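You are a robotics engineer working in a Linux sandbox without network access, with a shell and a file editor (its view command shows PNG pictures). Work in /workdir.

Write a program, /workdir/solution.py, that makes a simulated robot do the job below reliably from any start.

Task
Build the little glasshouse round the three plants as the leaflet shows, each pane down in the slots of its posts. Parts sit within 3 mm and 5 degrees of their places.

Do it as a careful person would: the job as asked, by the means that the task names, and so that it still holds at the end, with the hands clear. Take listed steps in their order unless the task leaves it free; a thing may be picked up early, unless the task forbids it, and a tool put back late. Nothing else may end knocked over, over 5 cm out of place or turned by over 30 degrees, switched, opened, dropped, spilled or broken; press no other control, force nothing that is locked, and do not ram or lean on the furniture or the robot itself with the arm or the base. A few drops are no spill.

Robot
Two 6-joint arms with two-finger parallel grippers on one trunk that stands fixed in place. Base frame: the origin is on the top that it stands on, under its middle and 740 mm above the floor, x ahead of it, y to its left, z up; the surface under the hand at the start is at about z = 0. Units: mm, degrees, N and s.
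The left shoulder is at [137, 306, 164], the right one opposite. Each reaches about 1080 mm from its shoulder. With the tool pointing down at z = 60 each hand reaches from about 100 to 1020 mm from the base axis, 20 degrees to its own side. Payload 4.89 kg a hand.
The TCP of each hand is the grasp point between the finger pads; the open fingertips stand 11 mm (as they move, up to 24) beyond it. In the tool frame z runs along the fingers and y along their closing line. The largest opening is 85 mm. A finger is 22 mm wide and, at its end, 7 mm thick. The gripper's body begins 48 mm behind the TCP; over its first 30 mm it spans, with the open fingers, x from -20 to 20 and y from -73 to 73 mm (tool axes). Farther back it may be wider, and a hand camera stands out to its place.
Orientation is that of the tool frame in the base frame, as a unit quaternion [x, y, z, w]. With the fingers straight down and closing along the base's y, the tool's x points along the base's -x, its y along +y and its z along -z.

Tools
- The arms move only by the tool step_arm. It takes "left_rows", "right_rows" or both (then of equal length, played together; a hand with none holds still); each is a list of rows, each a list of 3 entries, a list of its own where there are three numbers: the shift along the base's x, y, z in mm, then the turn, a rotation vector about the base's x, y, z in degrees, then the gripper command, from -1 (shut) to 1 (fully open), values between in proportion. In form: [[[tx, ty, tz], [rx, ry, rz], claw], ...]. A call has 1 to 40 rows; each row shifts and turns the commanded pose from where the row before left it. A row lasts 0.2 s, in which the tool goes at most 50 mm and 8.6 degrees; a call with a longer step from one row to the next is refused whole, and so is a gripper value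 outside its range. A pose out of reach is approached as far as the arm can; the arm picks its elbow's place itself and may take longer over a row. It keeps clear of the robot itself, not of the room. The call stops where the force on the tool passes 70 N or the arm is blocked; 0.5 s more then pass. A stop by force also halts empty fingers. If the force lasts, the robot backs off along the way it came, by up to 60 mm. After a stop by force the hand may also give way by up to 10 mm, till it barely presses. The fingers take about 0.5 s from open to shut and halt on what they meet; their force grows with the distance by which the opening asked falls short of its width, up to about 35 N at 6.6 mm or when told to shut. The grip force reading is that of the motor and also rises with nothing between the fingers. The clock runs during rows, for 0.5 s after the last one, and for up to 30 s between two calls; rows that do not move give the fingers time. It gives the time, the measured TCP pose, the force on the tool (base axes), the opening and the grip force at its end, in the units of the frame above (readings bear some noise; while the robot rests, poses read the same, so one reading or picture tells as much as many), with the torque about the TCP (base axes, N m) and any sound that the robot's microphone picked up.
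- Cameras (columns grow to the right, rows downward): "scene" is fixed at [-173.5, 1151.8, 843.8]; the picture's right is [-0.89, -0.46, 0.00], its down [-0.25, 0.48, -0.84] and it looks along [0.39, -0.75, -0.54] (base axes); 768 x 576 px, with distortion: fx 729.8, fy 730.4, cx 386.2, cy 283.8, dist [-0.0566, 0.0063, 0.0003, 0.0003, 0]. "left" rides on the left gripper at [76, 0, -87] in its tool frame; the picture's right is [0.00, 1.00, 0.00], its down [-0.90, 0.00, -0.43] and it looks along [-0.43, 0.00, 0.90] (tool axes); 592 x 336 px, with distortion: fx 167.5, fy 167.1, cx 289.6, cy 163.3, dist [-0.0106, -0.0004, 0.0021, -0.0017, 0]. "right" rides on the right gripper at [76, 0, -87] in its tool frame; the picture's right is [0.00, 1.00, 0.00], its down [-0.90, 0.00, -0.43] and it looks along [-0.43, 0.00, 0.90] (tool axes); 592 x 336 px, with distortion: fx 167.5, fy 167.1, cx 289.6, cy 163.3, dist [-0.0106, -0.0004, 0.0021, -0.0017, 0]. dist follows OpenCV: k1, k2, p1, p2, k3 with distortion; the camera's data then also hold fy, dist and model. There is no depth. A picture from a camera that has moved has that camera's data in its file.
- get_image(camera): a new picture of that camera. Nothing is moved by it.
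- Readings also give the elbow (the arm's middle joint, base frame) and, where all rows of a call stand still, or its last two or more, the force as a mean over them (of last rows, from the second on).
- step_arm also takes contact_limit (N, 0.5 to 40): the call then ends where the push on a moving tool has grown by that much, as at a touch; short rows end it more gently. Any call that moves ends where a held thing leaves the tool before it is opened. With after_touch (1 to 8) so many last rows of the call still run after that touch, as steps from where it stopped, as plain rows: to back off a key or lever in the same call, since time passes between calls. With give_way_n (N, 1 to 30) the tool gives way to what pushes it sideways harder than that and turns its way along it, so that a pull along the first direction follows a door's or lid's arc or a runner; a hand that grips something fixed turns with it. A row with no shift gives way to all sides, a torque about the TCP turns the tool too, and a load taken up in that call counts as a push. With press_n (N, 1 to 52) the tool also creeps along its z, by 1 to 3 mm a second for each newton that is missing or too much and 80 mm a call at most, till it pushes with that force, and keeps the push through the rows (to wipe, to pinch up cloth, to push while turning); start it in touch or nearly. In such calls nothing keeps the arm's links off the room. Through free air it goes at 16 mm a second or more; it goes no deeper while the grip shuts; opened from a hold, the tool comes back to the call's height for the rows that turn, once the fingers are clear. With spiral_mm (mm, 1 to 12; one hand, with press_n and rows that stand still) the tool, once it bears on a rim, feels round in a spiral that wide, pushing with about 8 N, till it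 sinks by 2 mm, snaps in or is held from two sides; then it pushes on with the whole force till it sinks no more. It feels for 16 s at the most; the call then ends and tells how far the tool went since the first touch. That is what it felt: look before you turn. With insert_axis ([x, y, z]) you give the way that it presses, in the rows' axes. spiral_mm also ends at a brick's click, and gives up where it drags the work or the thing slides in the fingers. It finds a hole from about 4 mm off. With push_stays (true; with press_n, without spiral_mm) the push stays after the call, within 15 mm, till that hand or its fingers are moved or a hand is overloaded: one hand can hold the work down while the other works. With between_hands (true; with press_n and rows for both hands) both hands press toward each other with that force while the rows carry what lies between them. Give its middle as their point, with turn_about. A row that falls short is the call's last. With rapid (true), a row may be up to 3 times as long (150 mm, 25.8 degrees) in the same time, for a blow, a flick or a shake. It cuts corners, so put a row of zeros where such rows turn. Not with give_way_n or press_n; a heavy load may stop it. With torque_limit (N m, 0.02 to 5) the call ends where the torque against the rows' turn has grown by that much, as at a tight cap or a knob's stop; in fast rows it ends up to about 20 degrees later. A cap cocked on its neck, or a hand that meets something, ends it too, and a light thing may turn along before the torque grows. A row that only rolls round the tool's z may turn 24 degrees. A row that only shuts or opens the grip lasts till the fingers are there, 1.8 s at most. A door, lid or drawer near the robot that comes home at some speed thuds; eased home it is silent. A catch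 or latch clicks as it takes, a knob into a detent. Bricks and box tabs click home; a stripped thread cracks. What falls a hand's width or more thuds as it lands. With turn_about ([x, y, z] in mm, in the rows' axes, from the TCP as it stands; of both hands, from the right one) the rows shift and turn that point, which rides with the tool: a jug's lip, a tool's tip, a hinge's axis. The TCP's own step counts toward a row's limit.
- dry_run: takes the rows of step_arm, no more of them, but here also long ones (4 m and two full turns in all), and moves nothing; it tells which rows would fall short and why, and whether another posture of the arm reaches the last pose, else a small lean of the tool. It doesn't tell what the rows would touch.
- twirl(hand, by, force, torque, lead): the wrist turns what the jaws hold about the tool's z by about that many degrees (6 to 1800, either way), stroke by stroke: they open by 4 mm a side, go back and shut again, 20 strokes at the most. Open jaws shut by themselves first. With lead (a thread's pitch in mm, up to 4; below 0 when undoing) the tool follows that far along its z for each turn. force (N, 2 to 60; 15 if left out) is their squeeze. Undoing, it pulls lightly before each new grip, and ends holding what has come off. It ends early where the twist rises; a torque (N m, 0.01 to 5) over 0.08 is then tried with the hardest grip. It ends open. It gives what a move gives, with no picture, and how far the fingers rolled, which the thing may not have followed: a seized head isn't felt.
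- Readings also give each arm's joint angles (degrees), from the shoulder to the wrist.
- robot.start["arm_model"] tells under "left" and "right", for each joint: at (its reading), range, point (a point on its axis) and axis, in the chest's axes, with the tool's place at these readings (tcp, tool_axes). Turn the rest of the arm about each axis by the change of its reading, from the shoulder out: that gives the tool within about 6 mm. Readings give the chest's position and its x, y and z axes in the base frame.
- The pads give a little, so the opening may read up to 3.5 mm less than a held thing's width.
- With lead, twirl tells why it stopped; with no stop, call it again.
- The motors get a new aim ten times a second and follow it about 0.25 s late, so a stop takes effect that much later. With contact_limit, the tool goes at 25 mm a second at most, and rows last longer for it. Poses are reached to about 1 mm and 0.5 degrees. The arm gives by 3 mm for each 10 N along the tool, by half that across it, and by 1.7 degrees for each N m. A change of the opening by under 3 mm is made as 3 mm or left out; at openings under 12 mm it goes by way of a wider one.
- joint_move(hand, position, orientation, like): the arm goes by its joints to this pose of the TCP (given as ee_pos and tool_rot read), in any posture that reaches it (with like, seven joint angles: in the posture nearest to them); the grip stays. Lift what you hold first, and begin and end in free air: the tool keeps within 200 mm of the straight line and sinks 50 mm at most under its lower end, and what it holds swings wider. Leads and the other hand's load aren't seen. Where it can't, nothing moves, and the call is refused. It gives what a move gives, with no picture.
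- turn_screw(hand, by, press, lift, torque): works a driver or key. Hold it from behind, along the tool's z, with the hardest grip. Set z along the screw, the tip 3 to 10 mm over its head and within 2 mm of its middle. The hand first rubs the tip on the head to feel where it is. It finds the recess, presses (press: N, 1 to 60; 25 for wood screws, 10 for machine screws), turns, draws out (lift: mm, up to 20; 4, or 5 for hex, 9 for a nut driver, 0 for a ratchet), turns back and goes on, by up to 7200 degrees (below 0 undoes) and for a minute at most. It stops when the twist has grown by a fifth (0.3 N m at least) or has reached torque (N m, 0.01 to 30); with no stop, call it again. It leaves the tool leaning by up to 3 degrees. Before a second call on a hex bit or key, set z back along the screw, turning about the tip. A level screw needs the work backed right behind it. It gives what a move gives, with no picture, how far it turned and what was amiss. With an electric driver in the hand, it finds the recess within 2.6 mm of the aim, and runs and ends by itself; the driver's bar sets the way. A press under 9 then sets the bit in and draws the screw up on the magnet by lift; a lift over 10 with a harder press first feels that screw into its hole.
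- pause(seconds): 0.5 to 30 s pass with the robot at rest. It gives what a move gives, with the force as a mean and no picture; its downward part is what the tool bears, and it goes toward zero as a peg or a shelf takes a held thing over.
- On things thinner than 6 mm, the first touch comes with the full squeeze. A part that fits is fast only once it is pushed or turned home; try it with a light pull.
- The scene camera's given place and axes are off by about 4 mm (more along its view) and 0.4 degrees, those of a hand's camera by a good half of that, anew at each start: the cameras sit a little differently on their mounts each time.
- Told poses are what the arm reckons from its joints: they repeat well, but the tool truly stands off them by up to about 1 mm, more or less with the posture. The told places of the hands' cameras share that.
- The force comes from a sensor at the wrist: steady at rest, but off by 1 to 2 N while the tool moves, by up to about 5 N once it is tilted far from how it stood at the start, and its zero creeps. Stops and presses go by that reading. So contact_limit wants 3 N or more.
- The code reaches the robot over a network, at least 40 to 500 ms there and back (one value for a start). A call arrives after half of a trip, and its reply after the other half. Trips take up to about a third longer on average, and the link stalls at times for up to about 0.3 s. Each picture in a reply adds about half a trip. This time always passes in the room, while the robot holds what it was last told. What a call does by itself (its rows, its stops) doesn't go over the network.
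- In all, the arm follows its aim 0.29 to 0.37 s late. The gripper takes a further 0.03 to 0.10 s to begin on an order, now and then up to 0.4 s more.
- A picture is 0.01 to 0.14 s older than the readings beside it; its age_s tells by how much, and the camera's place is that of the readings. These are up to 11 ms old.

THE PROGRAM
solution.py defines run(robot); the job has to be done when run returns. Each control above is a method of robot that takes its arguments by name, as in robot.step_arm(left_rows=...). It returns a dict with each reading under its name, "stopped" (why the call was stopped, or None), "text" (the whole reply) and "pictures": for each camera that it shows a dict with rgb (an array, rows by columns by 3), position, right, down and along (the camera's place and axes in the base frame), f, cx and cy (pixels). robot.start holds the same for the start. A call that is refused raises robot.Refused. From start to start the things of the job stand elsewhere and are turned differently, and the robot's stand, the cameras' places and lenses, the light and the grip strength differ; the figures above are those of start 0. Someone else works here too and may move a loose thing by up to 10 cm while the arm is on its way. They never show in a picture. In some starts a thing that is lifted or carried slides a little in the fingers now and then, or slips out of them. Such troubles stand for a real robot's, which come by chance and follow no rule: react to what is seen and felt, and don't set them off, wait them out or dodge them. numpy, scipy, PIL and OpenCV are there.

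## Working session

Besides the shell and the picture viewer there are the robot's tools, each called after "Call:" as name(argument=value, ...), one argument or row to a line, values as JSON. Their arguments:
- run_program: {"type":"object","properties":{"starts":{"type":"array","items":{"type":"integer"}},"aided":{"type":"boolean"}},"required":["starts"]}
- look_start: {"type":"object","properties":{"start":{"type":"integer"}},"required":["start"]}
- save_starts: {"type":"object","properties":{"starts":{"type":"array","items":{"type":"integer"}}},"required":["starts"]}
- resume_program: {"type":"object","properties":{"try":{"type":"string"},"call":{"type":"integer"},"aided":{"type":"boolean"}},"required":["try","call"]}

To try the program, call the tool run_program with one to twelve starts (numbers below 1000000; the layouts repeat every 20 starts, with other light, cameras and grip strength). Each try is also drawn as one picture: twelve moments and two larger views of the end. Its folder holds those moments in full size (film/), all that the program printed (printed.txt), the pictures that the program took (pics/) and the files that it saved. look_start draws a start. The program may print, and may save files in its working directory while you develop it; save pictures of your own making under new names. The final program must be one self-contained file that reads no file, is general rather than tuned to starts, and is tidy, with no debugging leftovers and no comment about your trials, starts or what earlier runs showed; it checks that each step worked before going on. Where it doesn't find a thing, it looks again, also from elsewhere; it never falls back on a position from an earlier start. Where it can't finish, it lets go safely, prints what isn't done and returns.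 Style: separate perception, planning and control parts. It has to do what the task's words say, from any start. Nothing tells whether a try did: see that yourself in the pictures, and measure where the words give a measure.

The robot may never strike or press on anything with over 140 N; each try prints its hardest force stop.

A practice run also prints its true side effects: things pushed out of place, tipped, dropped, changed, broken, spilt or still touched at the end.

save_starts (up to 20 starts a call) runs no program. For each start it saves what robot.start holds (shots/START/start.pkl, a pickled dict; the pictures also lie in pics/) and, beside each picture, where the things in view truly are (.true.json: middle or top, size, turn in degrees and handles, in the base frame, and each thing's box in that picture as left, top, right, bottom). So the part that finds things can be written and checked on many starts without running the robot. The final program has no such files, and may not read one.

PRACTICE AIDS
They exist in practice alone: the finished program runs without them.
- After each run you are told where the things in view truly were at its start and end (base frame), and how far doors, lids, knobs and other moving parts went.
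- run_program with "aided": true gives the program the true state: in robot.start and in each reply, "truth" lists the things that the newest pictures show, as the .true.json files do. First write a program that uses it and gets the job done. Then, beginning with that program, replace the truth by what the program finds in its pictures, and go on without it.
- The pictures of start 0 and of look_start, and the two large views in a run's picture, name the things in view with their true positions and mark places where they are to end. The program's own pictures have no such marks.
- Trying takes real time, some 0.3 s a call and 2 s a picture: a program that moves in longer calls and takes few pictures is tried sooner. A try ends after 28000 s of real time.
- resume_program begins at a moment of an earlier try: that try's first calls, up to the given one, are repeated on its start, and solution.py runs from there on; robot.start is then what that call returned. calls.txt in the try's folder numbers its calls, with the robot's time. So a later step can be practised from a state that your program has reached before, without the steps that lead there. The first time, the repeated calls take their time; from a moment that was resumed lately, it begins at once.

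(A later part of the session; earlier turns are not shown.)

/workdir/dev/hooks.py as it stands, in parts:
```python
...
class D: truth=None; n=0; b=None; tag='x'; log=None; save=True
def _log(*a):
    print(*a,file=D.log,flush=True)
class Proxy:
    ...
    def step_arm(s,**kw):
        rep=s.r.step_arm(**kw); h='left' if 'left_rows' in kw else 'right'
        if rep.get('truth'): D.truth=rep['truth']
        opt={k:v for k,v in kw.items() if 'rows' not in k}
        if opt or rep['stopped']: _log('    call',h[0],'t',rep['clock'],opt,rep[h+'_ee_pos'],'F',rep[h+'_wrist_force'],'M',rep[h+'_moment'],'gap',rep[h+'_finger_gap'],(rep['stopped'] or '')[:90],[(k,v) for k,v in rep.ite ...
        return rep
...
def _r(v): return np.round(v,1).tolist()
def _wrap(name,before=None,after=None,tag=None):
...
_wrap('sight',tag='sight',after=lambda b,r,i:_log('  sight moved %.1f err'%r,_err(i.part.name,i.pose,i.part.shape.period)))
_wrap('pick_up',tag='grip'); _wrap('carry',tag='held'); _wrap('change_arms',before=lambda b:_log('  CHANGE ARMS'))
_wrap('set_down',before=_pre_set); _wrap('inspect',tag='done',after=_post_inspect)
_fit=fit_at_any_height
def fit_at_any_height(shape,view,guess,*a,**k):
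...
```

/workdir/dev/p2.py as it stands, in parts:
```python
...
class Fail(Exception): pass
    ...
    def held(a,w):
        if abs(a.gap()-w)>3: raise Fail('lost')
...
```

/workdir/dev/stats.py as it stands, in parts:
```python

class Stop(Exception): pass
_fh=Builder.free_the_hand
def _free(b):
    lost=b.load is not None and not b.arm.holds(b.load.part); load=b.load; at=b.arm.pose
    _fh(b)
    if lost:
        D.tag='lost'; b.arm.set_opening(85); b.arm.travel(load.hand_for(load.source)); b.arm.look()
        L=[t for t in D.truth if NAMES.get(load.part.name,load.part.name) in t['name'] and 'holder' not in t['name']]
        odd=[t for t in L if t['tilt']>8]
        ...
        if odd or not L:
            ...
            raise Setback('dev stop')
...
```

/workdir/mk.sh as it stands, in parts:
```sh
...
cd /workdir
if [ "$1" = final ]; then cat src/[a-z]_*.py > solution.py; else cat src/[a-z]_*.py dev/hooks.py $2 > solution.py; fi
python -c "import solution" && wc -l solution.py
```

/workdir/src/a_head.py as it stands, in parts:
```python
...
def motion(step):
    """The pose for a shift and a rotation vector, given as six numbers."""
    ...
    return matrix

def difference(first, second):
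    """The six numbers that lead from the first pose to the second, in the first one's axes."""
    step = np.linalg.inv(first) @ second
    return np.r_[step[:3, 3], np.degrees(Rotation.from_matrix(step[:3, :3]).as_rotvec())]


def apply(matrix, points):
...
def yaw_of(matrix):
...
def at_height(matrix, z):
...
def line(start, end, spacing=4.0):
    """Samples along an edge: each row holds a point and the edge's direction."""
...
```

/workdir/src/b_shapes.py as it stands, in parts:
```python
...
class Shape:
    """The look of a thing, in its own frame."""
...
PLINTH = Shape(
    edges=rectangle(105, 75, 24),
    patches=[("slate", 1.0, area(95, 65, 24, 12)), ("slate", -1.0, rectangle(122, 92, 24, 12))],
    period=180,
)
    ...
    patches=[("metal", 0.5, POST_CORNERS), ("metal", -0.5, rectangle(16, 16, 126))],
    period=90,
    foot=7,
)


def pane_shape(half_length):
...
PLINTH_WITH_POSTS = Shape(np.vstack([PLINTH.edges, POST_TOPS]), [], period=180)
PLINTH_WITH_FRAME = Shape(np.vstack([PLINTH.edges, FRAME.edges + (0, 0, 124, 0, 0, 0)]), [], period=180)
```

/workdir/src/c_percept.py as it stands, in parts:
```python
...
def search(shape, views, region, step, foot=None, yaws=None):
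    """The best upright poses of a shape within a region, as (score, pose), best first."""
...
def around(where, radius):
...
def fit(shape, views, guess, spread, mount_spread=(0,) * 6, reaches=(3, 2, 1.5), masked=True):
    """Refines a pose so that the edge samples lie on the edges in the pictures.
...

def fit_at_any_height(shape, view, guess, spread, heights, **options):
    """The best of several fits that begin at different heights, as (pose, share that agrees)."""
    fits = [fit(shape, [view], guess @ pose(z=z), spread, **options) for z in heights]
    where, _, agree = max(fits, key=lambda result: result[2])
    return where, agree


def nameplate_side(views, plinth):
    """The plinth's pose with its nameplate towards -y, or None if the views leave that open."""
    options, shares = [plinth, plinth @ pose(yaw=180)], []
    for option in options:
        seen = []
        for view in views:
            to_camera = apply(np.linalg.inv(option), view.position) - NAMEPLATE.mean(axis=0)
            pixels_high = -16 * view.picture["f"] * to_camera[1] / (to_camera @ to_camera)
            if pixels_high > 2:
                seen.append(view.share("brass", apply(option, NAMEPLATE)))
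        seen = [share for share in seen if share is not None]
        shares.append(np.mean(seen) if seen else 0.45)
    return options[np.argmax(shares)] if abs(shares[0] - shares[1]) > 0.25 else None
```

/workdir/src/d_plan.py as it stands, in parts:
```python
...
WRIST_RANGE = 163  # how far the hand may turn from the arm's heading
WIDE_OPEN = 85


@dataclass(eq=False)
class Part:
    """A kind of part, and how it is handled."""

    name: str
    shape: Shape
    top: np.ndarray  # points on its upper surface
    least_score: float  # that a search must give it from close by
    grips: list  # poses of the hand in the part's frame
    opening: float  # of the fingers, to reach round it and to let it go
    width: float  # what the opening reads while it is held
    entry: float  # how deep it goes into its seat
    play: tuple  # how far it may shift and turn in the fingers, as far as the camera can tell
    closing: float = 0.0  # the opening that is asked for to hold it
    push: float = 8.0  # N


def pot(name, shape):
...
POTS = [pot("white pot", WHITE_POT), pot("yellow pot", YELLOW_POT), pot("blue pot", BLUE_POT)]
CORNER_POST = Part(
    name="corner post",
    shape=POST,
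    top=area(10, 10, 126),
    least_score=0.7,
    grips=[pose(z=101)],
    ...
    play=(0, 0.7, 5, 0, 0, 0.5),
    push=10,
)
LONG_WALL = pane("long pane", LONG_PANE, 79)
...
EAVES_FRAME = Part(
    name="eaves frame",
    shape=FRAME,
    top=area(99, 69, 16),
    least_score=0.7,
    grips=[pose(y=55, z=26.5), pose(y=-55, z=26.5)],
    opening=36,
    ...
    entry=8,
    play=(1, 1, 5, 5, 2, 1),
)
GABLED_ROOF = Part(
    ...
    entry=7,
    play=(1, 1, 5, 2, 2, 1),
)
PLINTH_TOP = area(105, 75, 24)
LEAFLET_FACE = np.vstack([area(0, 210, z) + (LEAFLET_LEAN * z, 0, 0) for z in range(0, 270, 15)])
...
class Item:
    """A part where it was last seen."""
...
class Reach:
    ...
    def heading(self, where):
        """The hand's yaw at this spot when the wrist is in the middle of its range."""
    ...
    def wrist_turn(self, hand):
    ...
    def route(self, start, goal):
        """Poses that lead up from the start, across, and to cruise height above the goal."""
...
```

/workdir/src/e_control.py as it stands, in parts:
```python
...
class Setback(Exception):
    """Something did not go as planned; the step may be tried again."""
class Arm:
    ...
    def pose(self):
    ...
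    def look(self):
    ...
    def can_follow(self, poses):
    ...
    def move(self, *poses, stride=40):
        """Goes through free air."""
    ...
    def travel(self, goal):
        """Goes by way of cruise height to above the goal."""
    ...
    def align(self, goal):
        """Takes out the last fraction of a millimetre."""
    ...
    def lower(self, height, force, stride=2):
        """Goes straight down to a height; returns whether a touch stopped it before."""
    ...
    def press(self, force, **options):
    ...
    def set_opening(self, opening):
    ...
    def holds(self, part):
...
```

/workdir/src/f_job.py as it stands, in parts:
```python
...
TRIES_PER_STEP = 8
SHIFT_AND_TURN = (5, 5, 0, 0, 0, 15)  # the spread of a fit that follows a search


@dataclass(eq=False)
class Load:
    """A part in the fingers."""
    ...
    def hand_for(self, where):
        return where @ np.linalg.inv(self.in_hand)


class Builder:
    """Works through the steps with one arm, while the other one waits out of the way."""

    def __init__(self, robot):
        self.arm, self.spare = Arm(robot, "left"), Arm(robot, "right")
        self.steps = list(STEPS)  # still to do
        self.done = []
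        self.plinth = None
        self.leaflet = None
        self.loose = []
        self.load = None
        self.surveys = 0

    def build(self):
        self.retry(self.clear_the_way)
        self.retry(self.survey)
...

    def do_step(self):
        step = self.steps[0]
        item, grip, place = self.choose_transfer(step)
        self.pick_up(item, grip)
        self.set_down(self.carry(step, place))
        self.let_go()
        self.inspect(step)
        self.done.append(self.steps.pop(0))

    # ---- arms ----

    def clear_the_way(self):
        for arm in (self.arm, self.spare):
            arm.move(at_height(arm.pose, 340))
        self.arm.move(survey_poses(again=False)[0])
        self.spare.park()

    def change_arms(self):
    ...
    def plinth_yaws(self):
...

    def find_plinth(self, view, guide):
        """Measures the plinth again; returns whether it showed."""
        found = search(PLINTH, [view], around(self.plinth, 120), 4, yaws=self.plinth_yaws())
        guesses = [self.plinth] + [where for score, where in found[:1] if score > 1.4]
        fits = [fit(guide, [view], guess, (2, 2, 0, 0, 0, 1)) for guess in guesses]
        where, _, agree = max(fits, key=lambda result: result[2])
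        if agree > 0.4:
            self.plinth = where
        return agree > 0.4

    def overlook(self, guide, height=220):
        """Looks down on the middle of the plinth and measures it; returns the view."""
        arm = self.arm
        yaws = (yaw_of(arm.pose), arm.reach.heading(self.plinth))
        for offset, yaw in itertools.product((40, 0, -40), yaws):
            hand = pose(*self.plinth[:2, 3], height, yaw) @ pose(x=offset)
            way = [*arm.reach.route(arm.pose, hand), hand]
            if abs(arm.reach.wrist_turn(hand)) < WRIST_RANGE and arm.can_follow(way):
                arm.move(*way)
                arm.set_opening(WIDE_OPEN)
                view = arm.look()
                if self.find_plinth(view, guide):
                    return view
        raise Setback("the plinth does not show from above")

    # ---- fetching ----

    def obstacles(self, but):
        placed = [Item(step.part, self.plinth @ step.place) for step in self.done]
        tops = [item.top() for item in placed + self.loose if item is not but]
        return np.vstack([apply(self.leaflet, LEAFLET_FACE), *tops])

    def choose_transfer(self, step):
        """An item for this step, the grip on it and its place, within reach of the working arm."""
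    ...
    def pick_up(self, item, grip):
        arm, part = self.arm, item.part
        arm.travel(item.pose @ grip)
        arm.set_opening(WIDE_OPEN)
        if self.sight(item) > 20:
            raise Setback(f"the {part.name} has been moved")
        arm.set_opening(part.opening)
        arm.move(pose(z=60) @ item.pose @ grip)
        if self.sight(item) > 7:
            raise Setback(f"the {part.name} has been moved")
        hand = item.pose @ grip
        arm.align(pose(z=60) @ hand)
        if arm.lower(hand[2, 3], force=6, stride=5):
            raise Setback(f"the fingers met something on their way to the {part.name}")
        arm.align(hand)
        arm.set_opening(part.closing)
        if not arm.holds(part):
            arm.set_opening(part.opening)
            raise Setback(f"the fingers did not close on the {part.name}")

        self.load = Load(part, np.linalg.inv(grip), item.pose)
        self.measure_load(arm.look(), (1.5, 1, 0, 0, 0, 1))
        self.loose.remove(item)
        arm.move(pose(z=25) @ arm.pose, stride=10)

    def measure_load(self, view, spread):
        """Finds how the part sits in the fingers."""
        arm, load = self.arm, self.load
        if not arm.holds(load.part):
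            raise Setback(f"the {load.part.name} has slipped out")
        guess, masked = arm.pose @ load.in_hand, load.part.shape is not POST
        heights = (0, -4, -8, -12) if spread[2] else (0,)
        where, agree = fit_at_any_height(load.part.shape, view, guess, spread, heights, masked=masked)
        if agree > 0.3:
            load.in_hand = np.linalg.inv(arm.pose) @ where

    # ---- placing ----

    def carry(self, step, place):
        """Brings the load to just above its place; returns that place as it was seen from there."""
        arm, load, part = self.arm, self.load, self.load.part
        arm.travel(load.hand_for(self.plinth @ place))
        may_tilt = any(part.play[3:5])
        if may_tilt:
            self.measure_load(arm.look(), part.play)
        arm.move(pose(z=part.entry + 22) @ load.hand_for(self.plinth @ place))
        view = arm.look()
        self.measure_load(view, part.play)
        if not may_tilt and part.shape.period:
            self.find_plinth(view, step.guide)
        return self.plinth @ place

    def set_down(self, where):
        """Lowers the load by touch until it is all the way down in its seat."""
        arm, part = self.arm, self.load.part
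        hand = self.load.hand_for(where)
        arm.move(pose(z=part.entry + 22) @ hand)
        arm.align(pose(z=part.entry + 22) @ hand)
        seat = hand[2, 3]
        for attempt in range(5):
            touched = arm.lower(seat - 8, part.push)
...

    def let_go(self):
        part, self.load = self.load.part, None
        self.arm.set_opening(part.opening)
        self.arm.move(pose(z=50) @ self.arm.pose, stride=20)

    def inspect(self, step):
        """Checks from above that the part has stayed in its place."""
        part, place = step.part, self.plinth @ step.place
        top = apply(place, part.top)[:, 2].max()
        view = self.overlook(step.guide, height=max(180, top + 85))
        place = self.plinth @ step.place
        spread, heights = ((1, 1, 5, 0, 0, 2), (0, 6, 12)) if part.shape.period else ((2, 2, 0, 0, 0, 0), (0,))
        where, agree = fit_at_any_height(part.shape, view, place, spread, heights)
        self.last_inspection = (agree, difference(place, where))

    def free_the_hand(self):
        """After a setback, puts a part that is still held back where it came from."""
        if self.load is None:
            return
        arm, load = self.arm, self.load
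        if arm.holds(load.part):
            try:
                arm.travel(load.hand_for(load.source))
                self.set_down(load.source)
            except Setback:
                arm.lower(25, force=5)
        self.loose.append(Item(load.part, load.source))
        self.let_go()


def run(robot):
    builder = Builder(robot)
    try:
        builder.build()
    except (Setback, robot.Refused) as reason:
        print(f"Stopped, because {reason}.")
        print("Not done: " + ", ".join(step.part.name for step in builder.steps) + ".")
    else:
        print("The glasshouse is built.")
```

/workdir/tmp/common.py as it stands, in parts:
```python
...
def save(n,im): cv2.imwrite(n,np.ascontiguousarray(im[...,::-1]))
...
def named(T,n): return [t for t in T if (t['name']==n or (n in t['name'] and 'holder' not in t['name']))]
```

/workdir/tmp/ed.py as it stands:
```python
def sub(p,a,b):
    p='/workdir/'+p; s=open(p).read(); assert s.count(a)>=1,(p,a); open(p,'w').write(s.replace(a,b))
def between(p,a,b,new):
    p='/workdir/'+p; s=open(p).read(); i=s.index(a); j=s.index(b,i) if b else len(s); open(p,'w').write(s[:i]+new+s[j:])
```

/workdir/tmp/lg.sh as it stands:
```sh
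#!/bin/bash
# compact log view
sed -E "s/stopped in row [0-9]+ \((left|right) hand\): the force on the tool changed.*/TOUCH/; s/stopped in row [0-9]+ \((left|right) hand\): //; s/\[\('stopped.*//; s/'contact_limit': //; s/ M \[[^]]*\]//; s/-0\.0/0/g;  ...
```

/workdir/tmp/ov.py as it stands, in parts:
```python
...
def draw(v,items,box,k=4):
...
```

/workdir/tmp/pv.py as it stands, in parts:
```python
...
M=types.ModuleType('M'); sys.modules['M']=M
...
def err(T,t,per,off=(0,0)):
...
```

View /workdir/tmp/m.png

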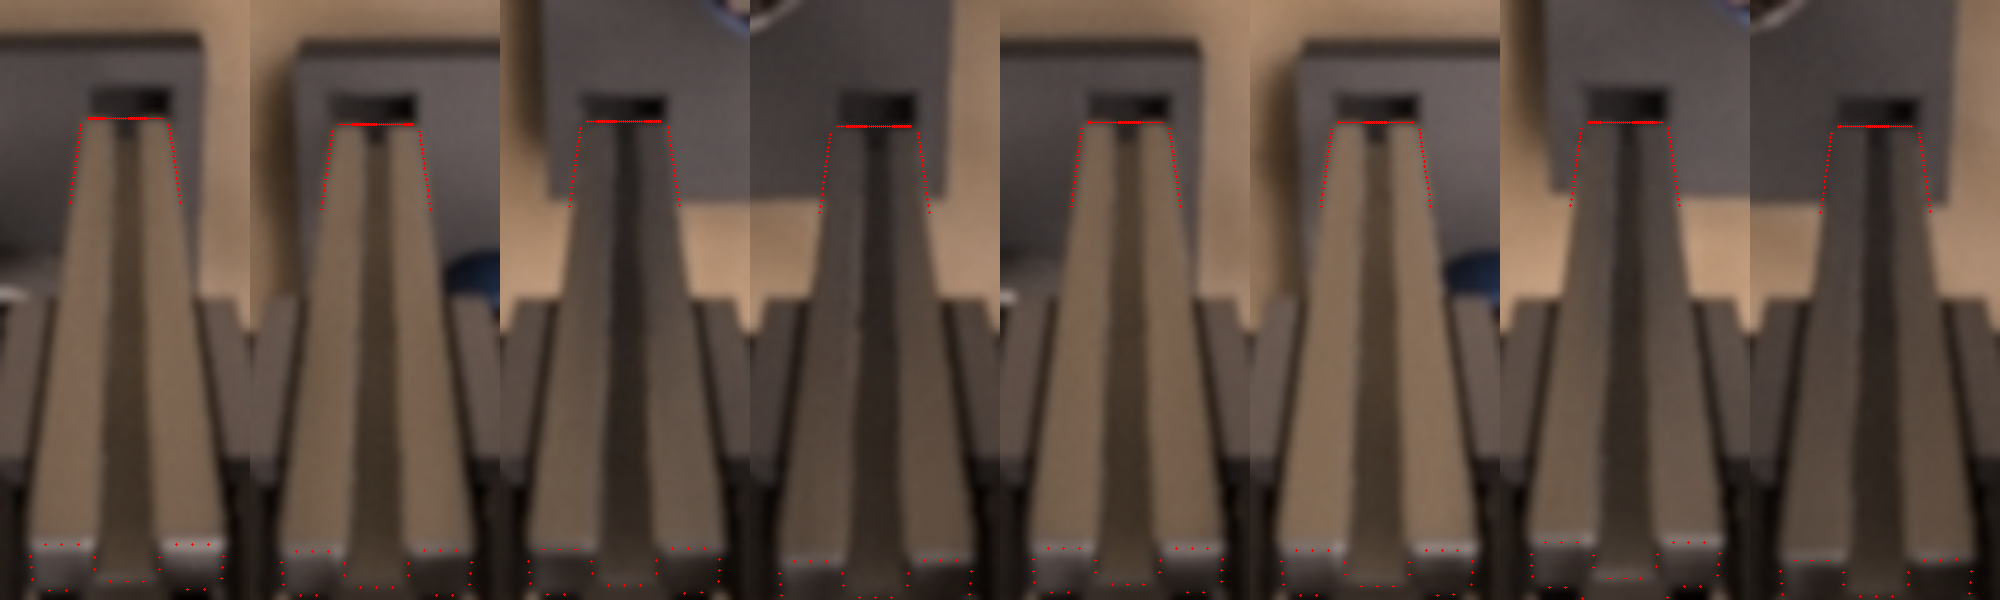

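```bash
cd /workdir && cat > tmp/e20.py <<'EOF'
from ed import *
# shapes
sub('src/b_shapes.py','''    period=90,
    foot=7,
)
''','''    period=90,
    foot=7,
)
POST_FOOT = Shape(line((-10, 8, 0), (-10, -8, 0), 0.5), [], period=360, ink=(0.6, 0.6, 0.6))
''')
# percept
between('src/c_percept.py','def fit_at_any_height','def nameplate_side','''def best_fit(shape, view, guesses, spread, **options):
    """The best of the fits from several guesses, as (pose, share that agrees)."""
    fits = [fit(shape, [view], guess, spread, **options) for guess in guesses]
    where, _, agree = max(fits, key=lambda result: result[2])
    return where, agree


''')
# plan
sub('src/d_plan.py','''    push: float = 8.0  # N
''','''    push: float = 8.0  # N
    covers: bool = False  # whether it hides the plinth from a camera above it
''')
sub('src/d_plan.py','''    play=(1, 1, 5, 5, 2, 1),
''','''    play=(1, 1, 5, 5, 5, 1),
    covers=True,
''')
sub('src/d_plan.py','''    play=(1, 1, 5, 2, 2, 1),
''','''    play=(1, 1, 5, 2, 2, 1),
    covers=True,
''')
sub('src/d_plan.py','''    push=10,
''','')
sub('src/d_plan.py','''push=6)''','''push=5)''')
# job
sub('src/f_job.py','''SHIFT_AND_TURN = (5, 5, 0, 0, 0, 15)  # the spread of a fit that follows a search
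''','''SHIFT_AND_TURN = (5, 5, 0, 0, 0, 15)  # the spread of a fit that follows a search
HOVER = 22  # how far a part's foot is held above the mouth of its seat before it is lowered
PROBES = [(0, 0), (0, 0), (1.2, 0), (-1.2, 0), (0, 1.2), (0, -1.2), (2.4, 0), (-2.4, 0), (0, 2.4), (0, -2.4)]
''')
sub('src/f_job.py','''        self.surveys = 0

''','''        self.surveys = 0
        self.plinth_in_doubt = False

''')
between('src/f_job.py','    def do_step','    # ---- arms','''    def do_step(self):
        step = self.steps[0]
        if self.plinth_in_doubt:
            self.overlook(step.guide)
        item, grip, place = self.choose_transfer(step)
        self.pick_up(item, grip)
        self.put_in_place(step, place)
        self.let_go()
        self.inspect(step)
        self.done.append(self.steps.pop(0))

''')
between('src/f_job.py','    def find_plinth','    # ---- fetching','''    def find_plinth(self, view, guide):
        """Measures the plinth again; returns whether it showed."""
        found = search(PLINTH, [view], around(self.plinth, 120), 4, yaws=self.plinth_yaws())
        guesses = [self.plinth] + [where for score, where in found[:1] if score > 1.4]
        where, agree = best_fit(guide, view, guesses, (2, 2, 0, 0, 0, 1))
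        if agree > 0.4:
            self.plinth = where
        return agree > 0.4

    def views_from_above(self, height):
        """Looks down on the plinth, from a new place each time that a view is asked for."""
        arm = self.arm
        yaws = (yaw_of(arm.pose), arm.reach.heading(self.plinth))
        for offset, yaw in itertools.product((40, 0, -40), yaws):
            hand = pose(*self.plinth[:2, 3], height, yaw) @ pose(x=offset)
            way = [*arm.reach.route(arm.pose, hand), hand]
            if abs(arm.reach.wrist_turn(hand)) < WRIST_RANGE and arm.can_follow(way):
                arm.move(*way)
                arm.set_opening(WIDE_OPEN)
                yield arm.look()

    def overlook(self, guide):
        self.plinth_in_doubt = False
        if not any(self.find_plinth(view, guide) for view in self.views_from_above(220)):
            raise Setback("the plinth does not show from above")

''')
between('src/f_job.py','        self.load = Load(part, np.linalg.inv(grip), item.pose)','    def let_go','''        self.load = Load(part, np.linalg.inv(grip), item.pose)
        if part is not CORNER_POST:
            self.measure_load(arm.look(), (1.5, 1, 0, 0, 0, 1))
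        self.loose.remove(item)
        arm.move(pose(z=25) @ arm.pose, stride=10)

    def check_grip(self):
        if not self.arm.holds(self.load.part):
            raise Setback(f"the {self.load.part.name} has slipped out")

    def measure_load(self, view, spread):
        """Finds how the part sits in the fingers; it may have slid down or swung round."""
        self.check_grip()
        hand, load = self.arm.pose, self.load
        drops = (0, -4, -8, -12) if spread[2] else (0,)
        swings = (0, -4, 4, -8, 8, -12, 12) if spread[4] > 2 else (0,)
        slides = [motion([0, 0, z, 0, swing, 0]) for z in drops for swing in swings]
        guesses = [hand @ slide @ load.in_hand for slide in slides]
        is_post = load.part is CORNER_POST
        where, agree = best_fit(load.part.shape, view, guesses, spread, masked=not is_post)
        if is_post:
            where, _ = best_fit(POST_FOOT, view, [where], (1.5, 0, 0, 0, 0, 0))
        if agree > 0.3:
            load.in_hand = np.linalg.inv(hand) @ where

    # ---- placing ----

    def put_in_place(self, step, place):
        """Carries the load to its place and feels for its seat, with a fresh look for each try."""
        arm, load, part = self.arm, self.load, self.load.part
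        arm.travel(load.hand_for(self.plinth @ place))
        if part.covers:
            self.measure_load(arm.look(), part.play)
        for probe in PROBES:
            arm.move(load.hand_above(self.plinth @ place))
            view = arm.look()
            self.measure_load(view, part.play)
            if not part.covers:
                self.find_plinth(view, step.guide)
            if self.set_down(self.plinth @ place @ pose(*probe)):
                return
        self.plinth_in_doubt = True
        raise Setback(f"the {part.name} does not go into its seat")

    def set_down(self, where):
        """Lowers the load by touch; returns whether it went all the way into its seat."""
        arm, load, part = self.arm, self.load, self.load.part
        arm.move(load.hand_above(where))
        arm.align(load.hand_above(where))
        seat = load.hand_for(where)[2, 3]
        height = self.touch_down(seat)
        if 2.5 < height < 0.7 * part.entry:
            arm.press(2 * part.push)
            height = self.touch_down(seat)
        if height < min(0.6 * part.entry, 20):
            return True
        arm.move(at_height(arm.pose, load.hand_above(where)[2, 3]), stride=10)
        return False

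    def touch_down(self, seat):
        """Goes down till the load touches; returns how far the hand is above the given height."""
        touched = self.arm.lower(seat - 8, self.load.part.push)
        self.check_grip()
        if not touched:
            self.plinth_in_doubt = True
            raise Setback(f"the {self.load.part.name} met nothing at its place")
        return self.arm.pose[2, 3] - seat

''')
sub('src/f_job.py','''        return where @ np.linalg.inv(self.in_hand)
''','''        return where @ np.linalg.inv(self.in_hand)

    def hand_above(self, where):
        return pose(z=self.part.entry + HOVER) @ self.hand_for(where)
''')
between('src/f_job.py','    def inspect','def run(robot)','''    def inspect(self, step):
        """Checks from above that the part sits in its place; if not, it counts as loose again."""
        part, seen = step.part, None
        top = apply(step.place, part.top)[:, 2].max()
        spread = (2, 2, 5, 0, 0, 2) if part.shape.period else (2, 2, 0, 0, 0, 0)
        for view in self.views_from_above(max(180, top + 85)):
            if not part.covers:
                self.find_plinth(view, step.guide)
            place = self.plinth @ step.place
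            guesses = [place @ pose(z=z) for z in ((0, 6, 12) if spread[2] else (0,))]
            where, agree = best_fit(part.shape, view, guesses, spread)
            if agree > 0.3:
                seen = where
                x, y, z, _, _, turn = difference(place, where)
                if math.hypot(x, y) < 2.8 and z < 4.5 and abs(turn) < 4:
                    return
        self.loose.append(Item(part, self.plinth @ step.place if seen is None else seen))
        raise Setback(f"the {part.name} does not sit in its place")

    def free_the_hand(self):
        """After a setback, puts a part that is still held back where it came from."""
        if self.load is None:
            return
        arm, load = self.arm, self.load
        if arm.holds(load.part):
            try:
                arm.travel(load.hand_for(load.source))
                any(self.set_down(load.source @ pose(*probe)) for probe in PROBES)
            except Setback:
                pass
            arm.lower(25, force=5)
        self.loose.append(Item(load.part, load.source))
        self.let_go()


''')
sub('dev/hooks.py',"_wrap('carry',tag='held')","_wrap('put_in_place',tag='held')")
between('dev/hooks.py','_fit=fit_at_any_height','_fp=','''_fit=best_fit
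def best_fit(shape,view,guesses,*a,**k):
    w,ag=_fit(shape,view,guesses,*a,**k)
    if shape not in (PLINTH,PLINTH_WITH_POSTS,PLINTH_WITH_FRAME): _log('  fit',D.tag,'agree %.2f'%ag,_r(difference(guesses[0],w)))
    return w,ag
''')
EOF
cd tmp && python e20.py && cd .. && ./mk.sh dev dev/stats.py && cat > tmp/t9.py <<'EOF'
from ov import *
class A: pass
def builder(v,H,p,part):
    b=M.Builder.__new__(M.Builder); b.arm=A(); b.arm.pose=H; b.arm.holds=lambda p:True; b.plinth=p['plinth']
    b.load=M.Load(part,p['in_hand'].copy(),None); return b
if __name__=='__main__':
  for f in sorted(glob.glob('/workdir/runs/01[123]_start*/x*_0[3-6]held.pkl')):
    v,H,p=view(f); b=builder(v,H,p,M.CORNER_POST); b.load.in_hand=M.pose(z=-101)
    t=min(named(p['truth'],'corner post'),key=lambda t:np.hypot(*(np.array(t['centre'][:2])-H[:2,3])))
    b.measure_load(v,M.CORNER_POST.play); a=b.load.in_hand[:3,3].copy(); b.measure_load(v,M.CORNER_POST.play)
    tr=np.linalg.inv(H)@np.r_[t['centre'][:2],t['foot_top_z'][0],1]
    print(f[14:40],np.round(a-tr[:3],1),np.round(b.load.in_hand[:3,3]-tr[:3],1))
  for f in sorted(glob.glob('/workdir/runs/01[123]_start*/x*_0[012]held.pkl')):
    v,H,p=view(f); b=builder(v,H,p,M.POTS[0]); pl=named(p['truth'],'plinth')
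    if not pl: continue
    e0=err(b.plinth,pl[0],360); r=b.find_plinth(v,M.PLINTH); print(f[14:40],r,np.round(e0,1),np.round(err(b.plinth,pl[0],360),1))
  for f in sorted(glob.glob('/workdir/runs/01[123]_start*/x*_11held.pkl')):
    v,H,p=view(f); b=builder(v,H,p,M.EAVES_FRAME); t=named(p['truth'],'eaves')[0]; t0=time.time()
    b.measure_load(v,M.EAVES_FRAME.play); w=H@b.load.in_hand
    print(f[14:40],np.round(M.difference(np.eye(4),b.load.in_hand),1),'centre err',np.round(M.apply(w,(0,0,8))-t['centre'],1),t['tilt'],'%.1fs'%(time.time()-t0))
EOF
cd tmp && python t9.py
```

```text
1283 solution.py
012_start20/x028_left_03he [0.4 0.1 0.3] [0.2 0.2 1.1]
012_start20/x033_left_04he [-0.1  0.2  0.8] [-0.   0.2  0.5]
012_start20/x038_left_05he [-0.3  0.3  0.7] [-0.4  0.3  0.8]
012_start20/x043_left_06he [0.9 0.7 1.8] [1.  0.7 1.5]
013_start20/x028_left_03he [ 0.3 -0.2  0.4] [ 0.3 -0.2  0.4]
013_start20/x033_left_04he [ 0.5 -0.  -0.4] [ 0.4 -0.  -0.2]
013_start20/x038_left_05he [0.1 0.5 0.3] [0.  0.5 0.3]
013_start20/x043_left_06he [ 0.2 -0.   2. ] [0.3 0.  1.7]
013_start22/x028_left_03he [-0.5  0.1 -0.2] [-0.7  0.1  0.3]
013_start22/x033_left_04he [-0.5  0.4 -0.1] [-0.3  0.4 -0.7]
013_start22/x038_left_05he [-1.2  0.5  0.7] [-1.2  0.4  0.7]
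013_start22/x043_left_06he [-1.1  0.2  0.6] [-1.3  0.3  1.3]
013_start23/x035_left_03he [0.4 0.1 0.7] [ 0.8  0.  -0.3]
013_start23/x040_left_04he [ 0.3  0.7 -0.4] [ 0.1  0.9 -0. ]
013_start23/x045_left_05he [-0.4  0.   0.7] [-0.2  0.   0.3]
013_start23/x050_left_06he [-0.3 -0.1  0.7] [-0.1 -0.1  0.1]
013_start24/x028_left_03he [-0.3 -0.1  1.5] [ 0.4 -0.1 -0.5]
013_start24/x033_left_04he [0.4 0.7 0.3] [0.4 0.7 0.3]
013_start24/x038_left_05he [-0.4 -0.7  1.8] [-0.4 -0.7  1.8]
013_start24/x043_left_06he [ 0.  -0.3 -0.1] [-0.  -0.3  0. ]
012_start20/x013_left_00he True [-0.   0.3 -0. ] [0.2 0.3 0. ]
012_start20/x018_left_01he True [0.2 0.3 0. ] [ 0.3  0.5 -0. ]
012_start20/x023_left_02he True [ 0.2  0.3 -0. ] [ 0.8 -0.3 -0. ]
013_start20/x013_left_00he True [0.  0.1 0. ] [0.3 0.2 0. ]
013_start20/x018_left_01he True [0.2 0.4 0.1] [0.2 0.5 0.1]
013_start20/x023_left_02he True [-0.   0.2  0. ] [ 0.6 -0.3 -0. ]
013_start22/x013_left_00he True [-1.  -0.2 -0. ] [-1.2 -1.1 -0.1]
013_start22/x018_left_01he True [-1.2 -0.5 -0. ] [-0.5 -0.1 -0. ]
013_start22/x023_left_02he True [-1.  0. -0.] [-0.5 -0.3 -0.1]
013_start23/x013_left_00he True [ 0.5 -0.4  0.1] [-0.1 -2.9  0.1]
013_start23/x020_left_01he True [ 0.2 -0.4  0.1] [ 0.4 -0.6  0.1]
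013_start23/x030_left_02he True [ 0.2 -0.6  0. ] [ 0.4 -0.8  0.1]
013_start24/x013_left_00he True [ 0.3 -0.4  0. ] [ 0.2 -0.4  0.1]
013_start24/x018_left_01he True [ 0.4 -0.3  0. ] [ 0.5 -0.6  0.1]
013_start24/x023_left_02he True [ 0.5 -0.5  0. ] [ 0.6 -0.  -0. ]
013_start20/x068_left_11he [  0.1  55.2 -26.8  -0.2   0.6  -0. ] centre err [-0.1 -0.1  0.2] 0 1.0s
013_start20/x069_left_11he [  0.1  55.6 -26.8  -0.1   0.6   0. ] centre err [ 0.5 -0.5 -0.6] 0 1.0s
013_start23/x075_left_11he [ -0.4  55.7 -26.5   0.2  -0.1   0.1] centre err [ 0.3  0.1 -0.7] 0 1.0s
013_start23/x076_left_11he [ -0.4  55.  -26.5   0.2  -0.2  -0. ] centre err [-0.2 -0.4  0.3] 0 1.0s
013_start24/x071_left_11he [  5.2 -56.7 -41.2  -9.8  -8.   -0.3] centre err [-2.2 -2.1 -6.4] 25 1.0s
013_start24/x072_left_11he [  1.9 -54.8 -33.1   0.6 -10.1   0.1] centre err [-0.5 -0.4  0.7] 9 1.0s
```

```bash
cd /workdir/tmp && cat > t10.py <<'EOF'
from ov import *
T=[]
for f in ['/workdir/runs/013_start24/x070_left_11grip.pkl','/workdir/runs/013_start24/x071_left_11held.pkl','/workdir/runs/013_start24/x072_left_11held.pkl']:
    v,H,p=view(f); t=named(p['truth'],'eaves')[0]; print(t)
    g=M.pose(y=-55,z=-26.5)
    G=[H@M.motion([0,0,-18,0,0,0])@M.motion([0,0,z,r,s,0])@M.pose(z=18)@g for z in(0,-5,-10) for s in range(-30,31,5) for r in (0,10,20)]
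    w,ag=M.best_fit(M.FRAME,v,G,(3,1,5,5,5,1)); print(ag,np.round(M.difference(H,w),1),np.round(M.apply(w,(0,0,8))-t['centre'],1))
    T.append(draw(v,[(M.FRAME,w,(255,0,0))],(60,0,400,336),2))
save('m.png',np.hstack(T))
EOF
python t10.py; grep -n "tilt [1-9]" /workdir/runs/00[689]*/*.txt | grep -i -E "eaves|roof" | head -20
```

```text
{'name': 'eaves frame', 'centre': [251.0, -381.0, 8.0], 'size': [199.0, 139.0, 16.0], 'yaw': 138.0, 'tilt': 0, 'foot_top_z': [0.0, 16.0]}
0.8488372093023255 [  0.2 -54.9 -25.3   1.2   0.3  -0. ] [-0.3 -1.   1.4]
{'name': 'eaves frame', 'centre': [274.0, -62.0, 240.0], 'size': [199.0, 139.0, 16.0], 'yaw': 56.0, 'tilt': 25, 'foot_top_z': [189.0, 290.0]}
0.8352272727272727 [  5.4 -55.2 -33.9   1.7 -25.5  -0.2] [-1.1 -0.4  0.3]
{'name': 'eaves frame', 'centre': [275.0, -60.0, 156.0], 'size': [199.0, 139.0, 16.0], 'yaw': 56.0, 'tilt': 9, 'foot_top_z': [132.0, 180.0]}
0.7329545454545454 [  1.9 -54.7 -32.9   0.5 -10.2   0.1] [-0.4 -0.5  0.8]
/workdir/runs/006_start0/printed.txt:381:      IN eaves [-2.3 55.3 26. ] c [249.0, -243.0, 240.0] dyaw 1.0 tilt 30 [180.0, 300.0]
/workdir/runs/006_start0/printed.txt:383:      IN eaves [-2.4 54.9 25.4] c [212.0, 104.0, 239.0] dyaw 1.0 tilt 31 [178.0, 300.0]
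/workdir/runs/006_start0/printed.txt:385:      IN eaves [-1.4 55.1 23.2] c [213.0, 103.0, 158.0] dyaw 0.0 tilt 10 [132.0, 184.0]
/workdir/runs/006_start0/printed.txt:387:      IN eaves [-1.5 55.2 23.2] c [212.0, 102.0, 157.0] dyaw 0.0 tilt 10 [132.0, 182.0]
/workdir/runs/006_start0/printed.txt:389:      IN eaves [-0.7 55.7 23. ] c [212.0, 102.0, 136.0] dyaw 0.0 tilt 2 [124.0, 148.0]
/workdir/runs/006_start4/printed.txt:392:      IN eaves [ -0.5 -54.6  20. ] c [261.0, -330.0, 245.0] dyaw -180.0 tilt 2 [233.0, 256.0]
/workdir/runs/006_start4/printed.txt:394:      IN eaves [ -0.8 -54.8  22.1] c [274.0, -59.0, 243.0] dyaw -180.0 tilt 1 [233.0, 253.0]
/workdir/runs/006_start4/printed.txt:396:      IN eaves [ -0.3 -55.   22. ] c [274.0, -60.0, 158.0] dyaw -180.0 tilt 1 [148.0, 168.0]
/workdir/runs/006_start4/printed.txt:427:      IN roof [-0.2  0.4 55.4] c [274.0, -61.0, 184.0] dyaw 0.0 tilt 1 [144.0, 224.0]
```

View /workdir/tmp/m.png

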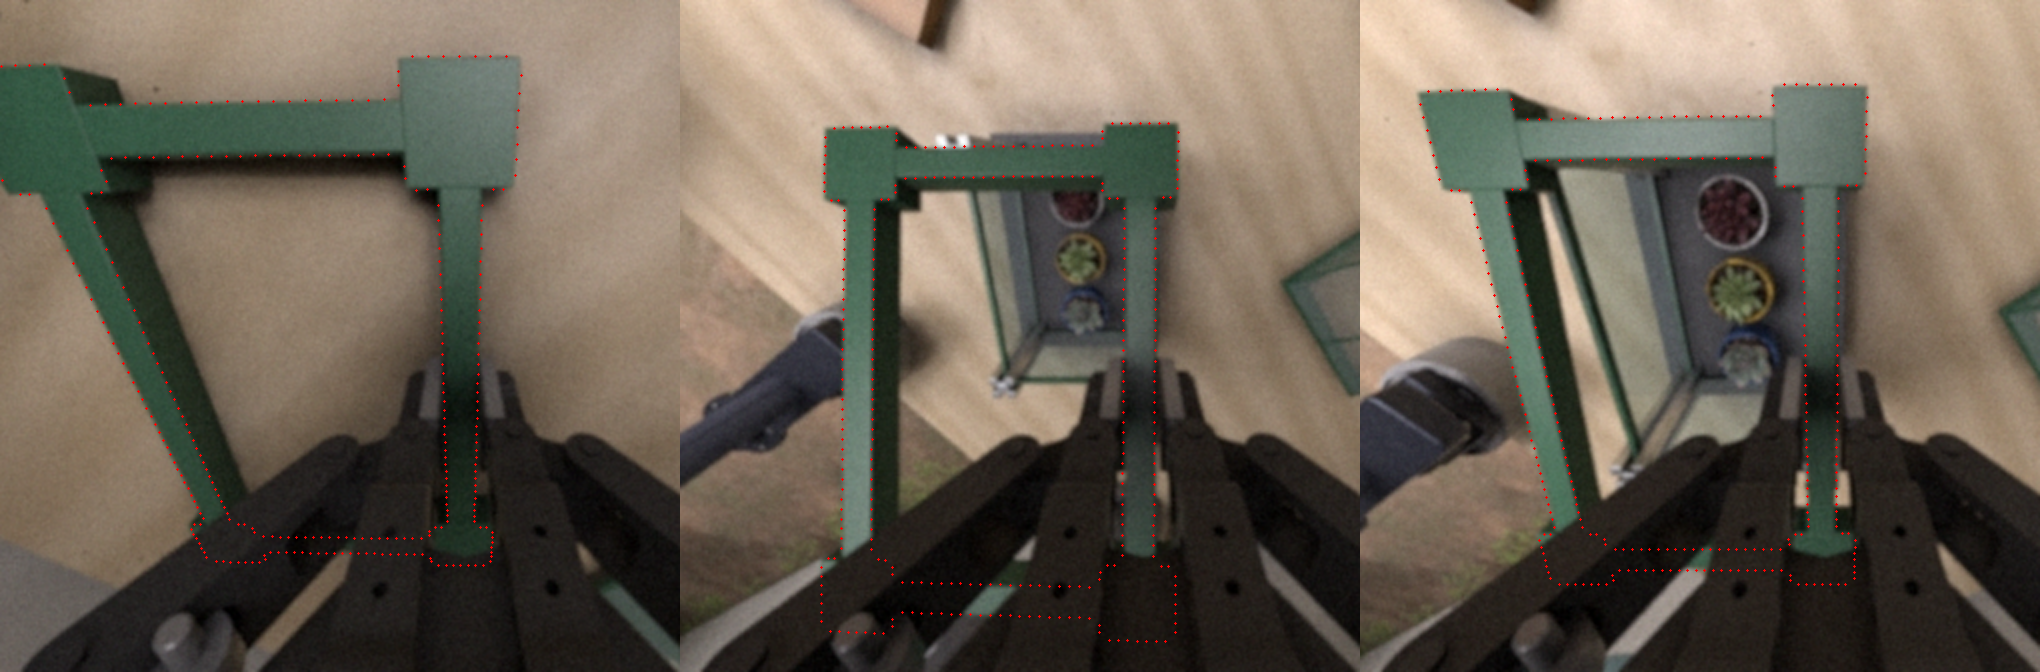

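```bash
cd /workdir && cat > tmp/e21.py <<'EOF'
from ed import *
sub('src/f_job.py','''        if part.covers:
            self.measure_load(arm.look(), part.play)
        for probe in PROBES:
            arm.move(load.hand_above(self.plinth @ place))
''','''        for probe in PROBES:
            arm.move(load.hand_above(self.plinth @ place), stride=15)
''')
sub('src/f_job.py','''            if not part.covers:
                self.find_plinth(view, step.guide)
            if self.set_down''','''            if not part.covers and part not in POTS:
                self.find_plinth(view, step.guide)
            if self.set_down''')
sub('src/f_job.py','''        slides = [motion([0, 0, z, 0, swing, 0]) for z in drops for swing in swings]
''','''        slides = [turn_about(PADS, y=swing) @ pose(z=z) for z in drops for swing in swings]
''')
sub('src/a_head.py','''def difference(''','''def turn_about(point, x=0.0, y=0.0):
    return pose(*point) @ motion([0, 0, 0, x, y, 0]) @ np.linalg.inv(pose(*point))


def difference(''')
sub('src/d_plan.py','''WIDE_OPEN = 85
''','''WIDE_OPEN = 85
PADS = (0, 0, -18)  # where the fingertips bear on what they hold
''')
sub('src/d_plan.py','[pose(y=55, z=26.5), pose(y=-55, z=26.5)]','[pose(y=55, z=25.5), pose(y=-55, z=25.5)]')
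sub('dev/hooks.py','if opt or rep[\'stopped\']:','if (opt and opt!={\'contact_limit\':6}) or rep[\'stopped\']:')
EOF
cd tmp && python e21.py && cd .. && ./mk.sh dev dev/stats.py
```

```text
1286 solution.py
```

Call:
run_program(
  starts=[24],
  aided=true,
)

```text
start 24: the program ran to its end; ended at 741 s after 448 calls; force stops 0; side effects: none; picture: runs/014_start24/film.png
truly, at the start (base frame, mm): slate plinth middle [274.0, -60.0, 12.0], turned -124.0 degrees; small maroon houseleek middle [454.0, -130.0, 31.0], turned 105.0 degrees; small spiky haworthia middle [489.0, -6.0, 33.0], turned -77.0 degrees; small red-tipped echeveria middle [469.0, 95.0, 29.0], turned 71.0 degrees; corner post middle [505.0, 353.0, 70.0], turned -91.0 degrees; corner post middle [505.0, 303.0, 70.0], turned -91.0 degrees; corner post middle [504.0, 253.0, 70.0], turned -91.0 degrees; corner post middle [504.0, 203.0, 70.0], turned -91.0 degrees; long pane middle [349.0, 287.0, 56.0], turned -65.0 degrees; long pane middle [313.0, 270.0, 56.0], turned -65.0 degrees; short pane middle [276.0, 253.0, 56.0], turned -65.0 degrees; short pane middle [240.0, 236.0, 56.0], turned -65.0 degrees; eaves frame middle [260.0, -330.0, 8.0], turned 138.0 degrees; gabled roof middle [498.0, -292.0, 39.0], turned -86.0 degrees; potted ball-shaped echeveria middle [717.0, 425.0, 42.0], turned -88.0 degrees; glasshouse leaflet middle [683.0, -173.0, 133.0], turned -90.0 degrees
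truly, at the end (base frame, mm): slate plinth middle [274.0, -60.0, 12.0], turned -124.0 degrees; small maroon houseleek middle [303.0, -16.0, 37.0], turned 23.0 degrees; small spiky haworthia middle [275.0, -59.0, 39.0], turned -132.0 degrees; small red-tipped echeveria middle [246.0, -102.0, 35.0], turned -90.0 degrees; corner post middle [273.0, -161.0, 69.0], turned 146.0 degrees; corner post middle [276.0, 41.0, 69.0], turned 146.0 degrees; corner post middle [367.0, -20.0, 69.0], turned -124.0 degrees; corner post middle [181.0, -100.0, 69.0], turned -34.0 degrees; long pane middle [320.0, -91.0, 74.0], turned -124.0 degrees; long pane middle [228.0, -30.0, 74.0], turned -124.0 degrees; short pane middle [321.0, 10.0, 74.0], turned -34.0 degrees; short pane middle [228.0, -131.0, 74.0], turned -33.0 degrees; eaves frame middle [274.0, -59.0, 132.0], turned 56.0 degrees; gabled roof middle [275.0, -59.0, 172.0], turned -124.0 degrees
Setback: the white pot has been moved.
The glasshouse is built.
```

```bash
cd /workdir && tmp/lg.sh 014_start24 120 | grep -v -E "sight|plinth " | tail -64
```

```text
  DONE corner post true [0.2 0.3 0] 0 tilt 0
STEP 5 corner post left t 322.6
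  fit held agree 0.79 [0 0.8 -0.1 0 0 -0.1]
  fit held agree 0.72 [-0.4 0 0 0 0 0]
  AIM corner post err [0.5 -0.7 -0.5] 0.2 tilt 0 in_hand [-0.4 0.8 -101.1 0 0 -0.1]
    call l t 367.6 {8.0} [272.9 -162.1 107.9] F [-0.1 0.3 0.5] gap 20.1 TOUCH
  fit done agree 0.67 [-0.8 -1.1 -0.3 0 0 -0.4]
  DONE corner post true [-0.1 -0.2 0] 1.0 tilt 0
STEP 6 corner post left t 374.7
  fit held agree 0.50 [0 0.7 1.5 0 0 -0.1]
  fit held agree 0.78 [1.0 0 0 0 0 0]
  AIM corner post err [0.5 0.5 -1.6] 0.3 tilt 0 in_hand [1.0 0.7 -99.5 0 0 -0.1]
    call l t 415.2 {8.0} [366.6 -20.3 107.0] F [0 0 0.8] gap 20.1 TOUCH
  fit done agree 0.65 [1.0 -1.9 2.8 0 0 1.3]
  DONE corner post true [-0.2 -0.3 0] 1.0 tilt 0
STEP 7 long pane left t 422.3
  fit grip agree 0.94 [0 0.5 0 0 0 -0.1]
  fit held agree 0.58 [0 0.1 0 0 0 0.1]
  AIM long pane err [-0.1 -0.1 -1.1] 0.1 tilt 0 in_hand [0 0.6 -90 0 0 0]
    call l t 467.5 {5} [227.8 -30 163.9] F [0.6 0 -0.2] gap 4.0  
    call l t 473.7 {5} [228.3 -30.6 114.8] F [0.5 0.2 0] gap 4.0 TOUCH
  fit done agree 0.61 [0.2 -0.3 0.1 0 0 -0.3]
  DONE long pane true [0.9 0.1 0] 0.0 tilt 0
STEP 8 long pane left t 480.6
  fit grip agree 0.86 [0.6 0.8 0 0 0 0.1]
  fit held agree 0.56 [0 0 0 0 0 0.2]
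  AIM long pane err [-0.2 -0.1 0.3] -0.1 tilt 0 in_hand [0.6 0.7 -90 0 0 0.3]
    call l t 520.0 {5} [319.6 -90.4 164.1] F [0.2 -0.2 -0.5] gap 4.0  
    call l t 526.3 {5} [319.8 -90.6 113.8] F [0.5 0.3 0.4] gap 4.0 TOUCH
  fit done agree 0.76 [0.3 0.5 -1.6 0 0 -0.2]
  DONE long pane true [0 0.5 0] 0.0 tilt 0
STEP 9 short pane left t 533.2
  fit grip agree 1.00 [-0.3 0.5 0 0 0 -0.3]
  fit held agree 0.45 [0 0 0 0 0 0]
  AIM short pane err [-1.3 0 0.2] 0.0 tilt 0 in_hand [-0.3 0.5 -90 0 0 -0.3]
    call l t 575.2 {5} [321.9 10.1 164.9] F [0.4 -0.1 -0.9] gap 4.0  
    call l t 581.0 {5} [321.9 10.3 118.7] F [0.5 0 0.1] gap 4.0 TOUCH
    call l t 582.8 {'press_n': 10} [322.3 9.8 118.5] F [0.5 -0.1 7.0] gap 4.0  
    call l t 583.8 {5} [322.3 9.8 118.6] F [0.1 0.1 0.4] gap 4.0 TOUCH
  fit done agree 0.35 [0 -0.2 -0.8 0 0 0.5]
  DONE short pane true [-0.2 -0.7 0] 0.0 tilt 0
STEP 10 short pane left t 590.9
  fit grip agree 0.95 [-0.4 0.5 0 0 0 -0.3]
  fit held agree 0.80 [0 0 0 0 0 -0.1]
  AIM short pane err [1.5 0.1 -0.6] 0.9 tilt 0 in_hand [-0.4 0.5 -90 0 0 -0.4]
    call l t 632.3 {5} [227.4 -132.1 164.3] F [0.1 -0.3 -0.8] gap 4.0  
    call l t 638.5 {5} [227.2 -131.7 114.9] F [0.6 0 0.9] gap 4.0 TOUCH
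  fit done agree 0.50 [0.4 0 -0.1 0 0 0.2]
  DONE short pane true [1.6 0.4 0] 1.0 tilt 0
STEP 11 eaves frame left t 645.8
  fit grip agree 0.68 [-0.2 1.3 0 0 0 0.2]
  fit held agree 0.73 [0.2 -0.5 0.1 0.1 0 0]
  AIM eaves frame err [-0.6 -0.4 -0.6] 0.0 tilt 0 in_hand [0 55.9 -25.4 0.1 0 0.3]
    call l t 686.0 {8.0} [228.3 -29.1 149.4] F [0.5 -0.1 -0.1] gap 12.1 TOUCH
  fit done agree 0.89 [0 -0.1 -0.4 0 0 -0.1]
  DONE eaves frame true [-0.8 -0.6 0] 0.0 tilt 0
STEP 12 roof left t 692.5
  fit grip agree 0.58 [-0.1 0.4 0 0 0 0.4]
  fit held agree 0.82 [-0.4 -0.1 1.4 0 0.3 -0.1]
  AIM roof err [-1.2 -0.4 -1.8] 0.1 tilt 0 in_hand [-0.4 0.3 -82.6 0 0.3 0.3]
    call l t 734.1 {8.0} [274.6 -59.3 217.0] F [0.2 0 -2.2] gap 13.9 TOUCH
  fit done agree 0.63 [-2.3 0.4 2.7 0 0 0]
  DONE roof true [-1.4 0.3 0] 0.0 tilt 0
END t 740.2 cpu 34 pictures 73
```

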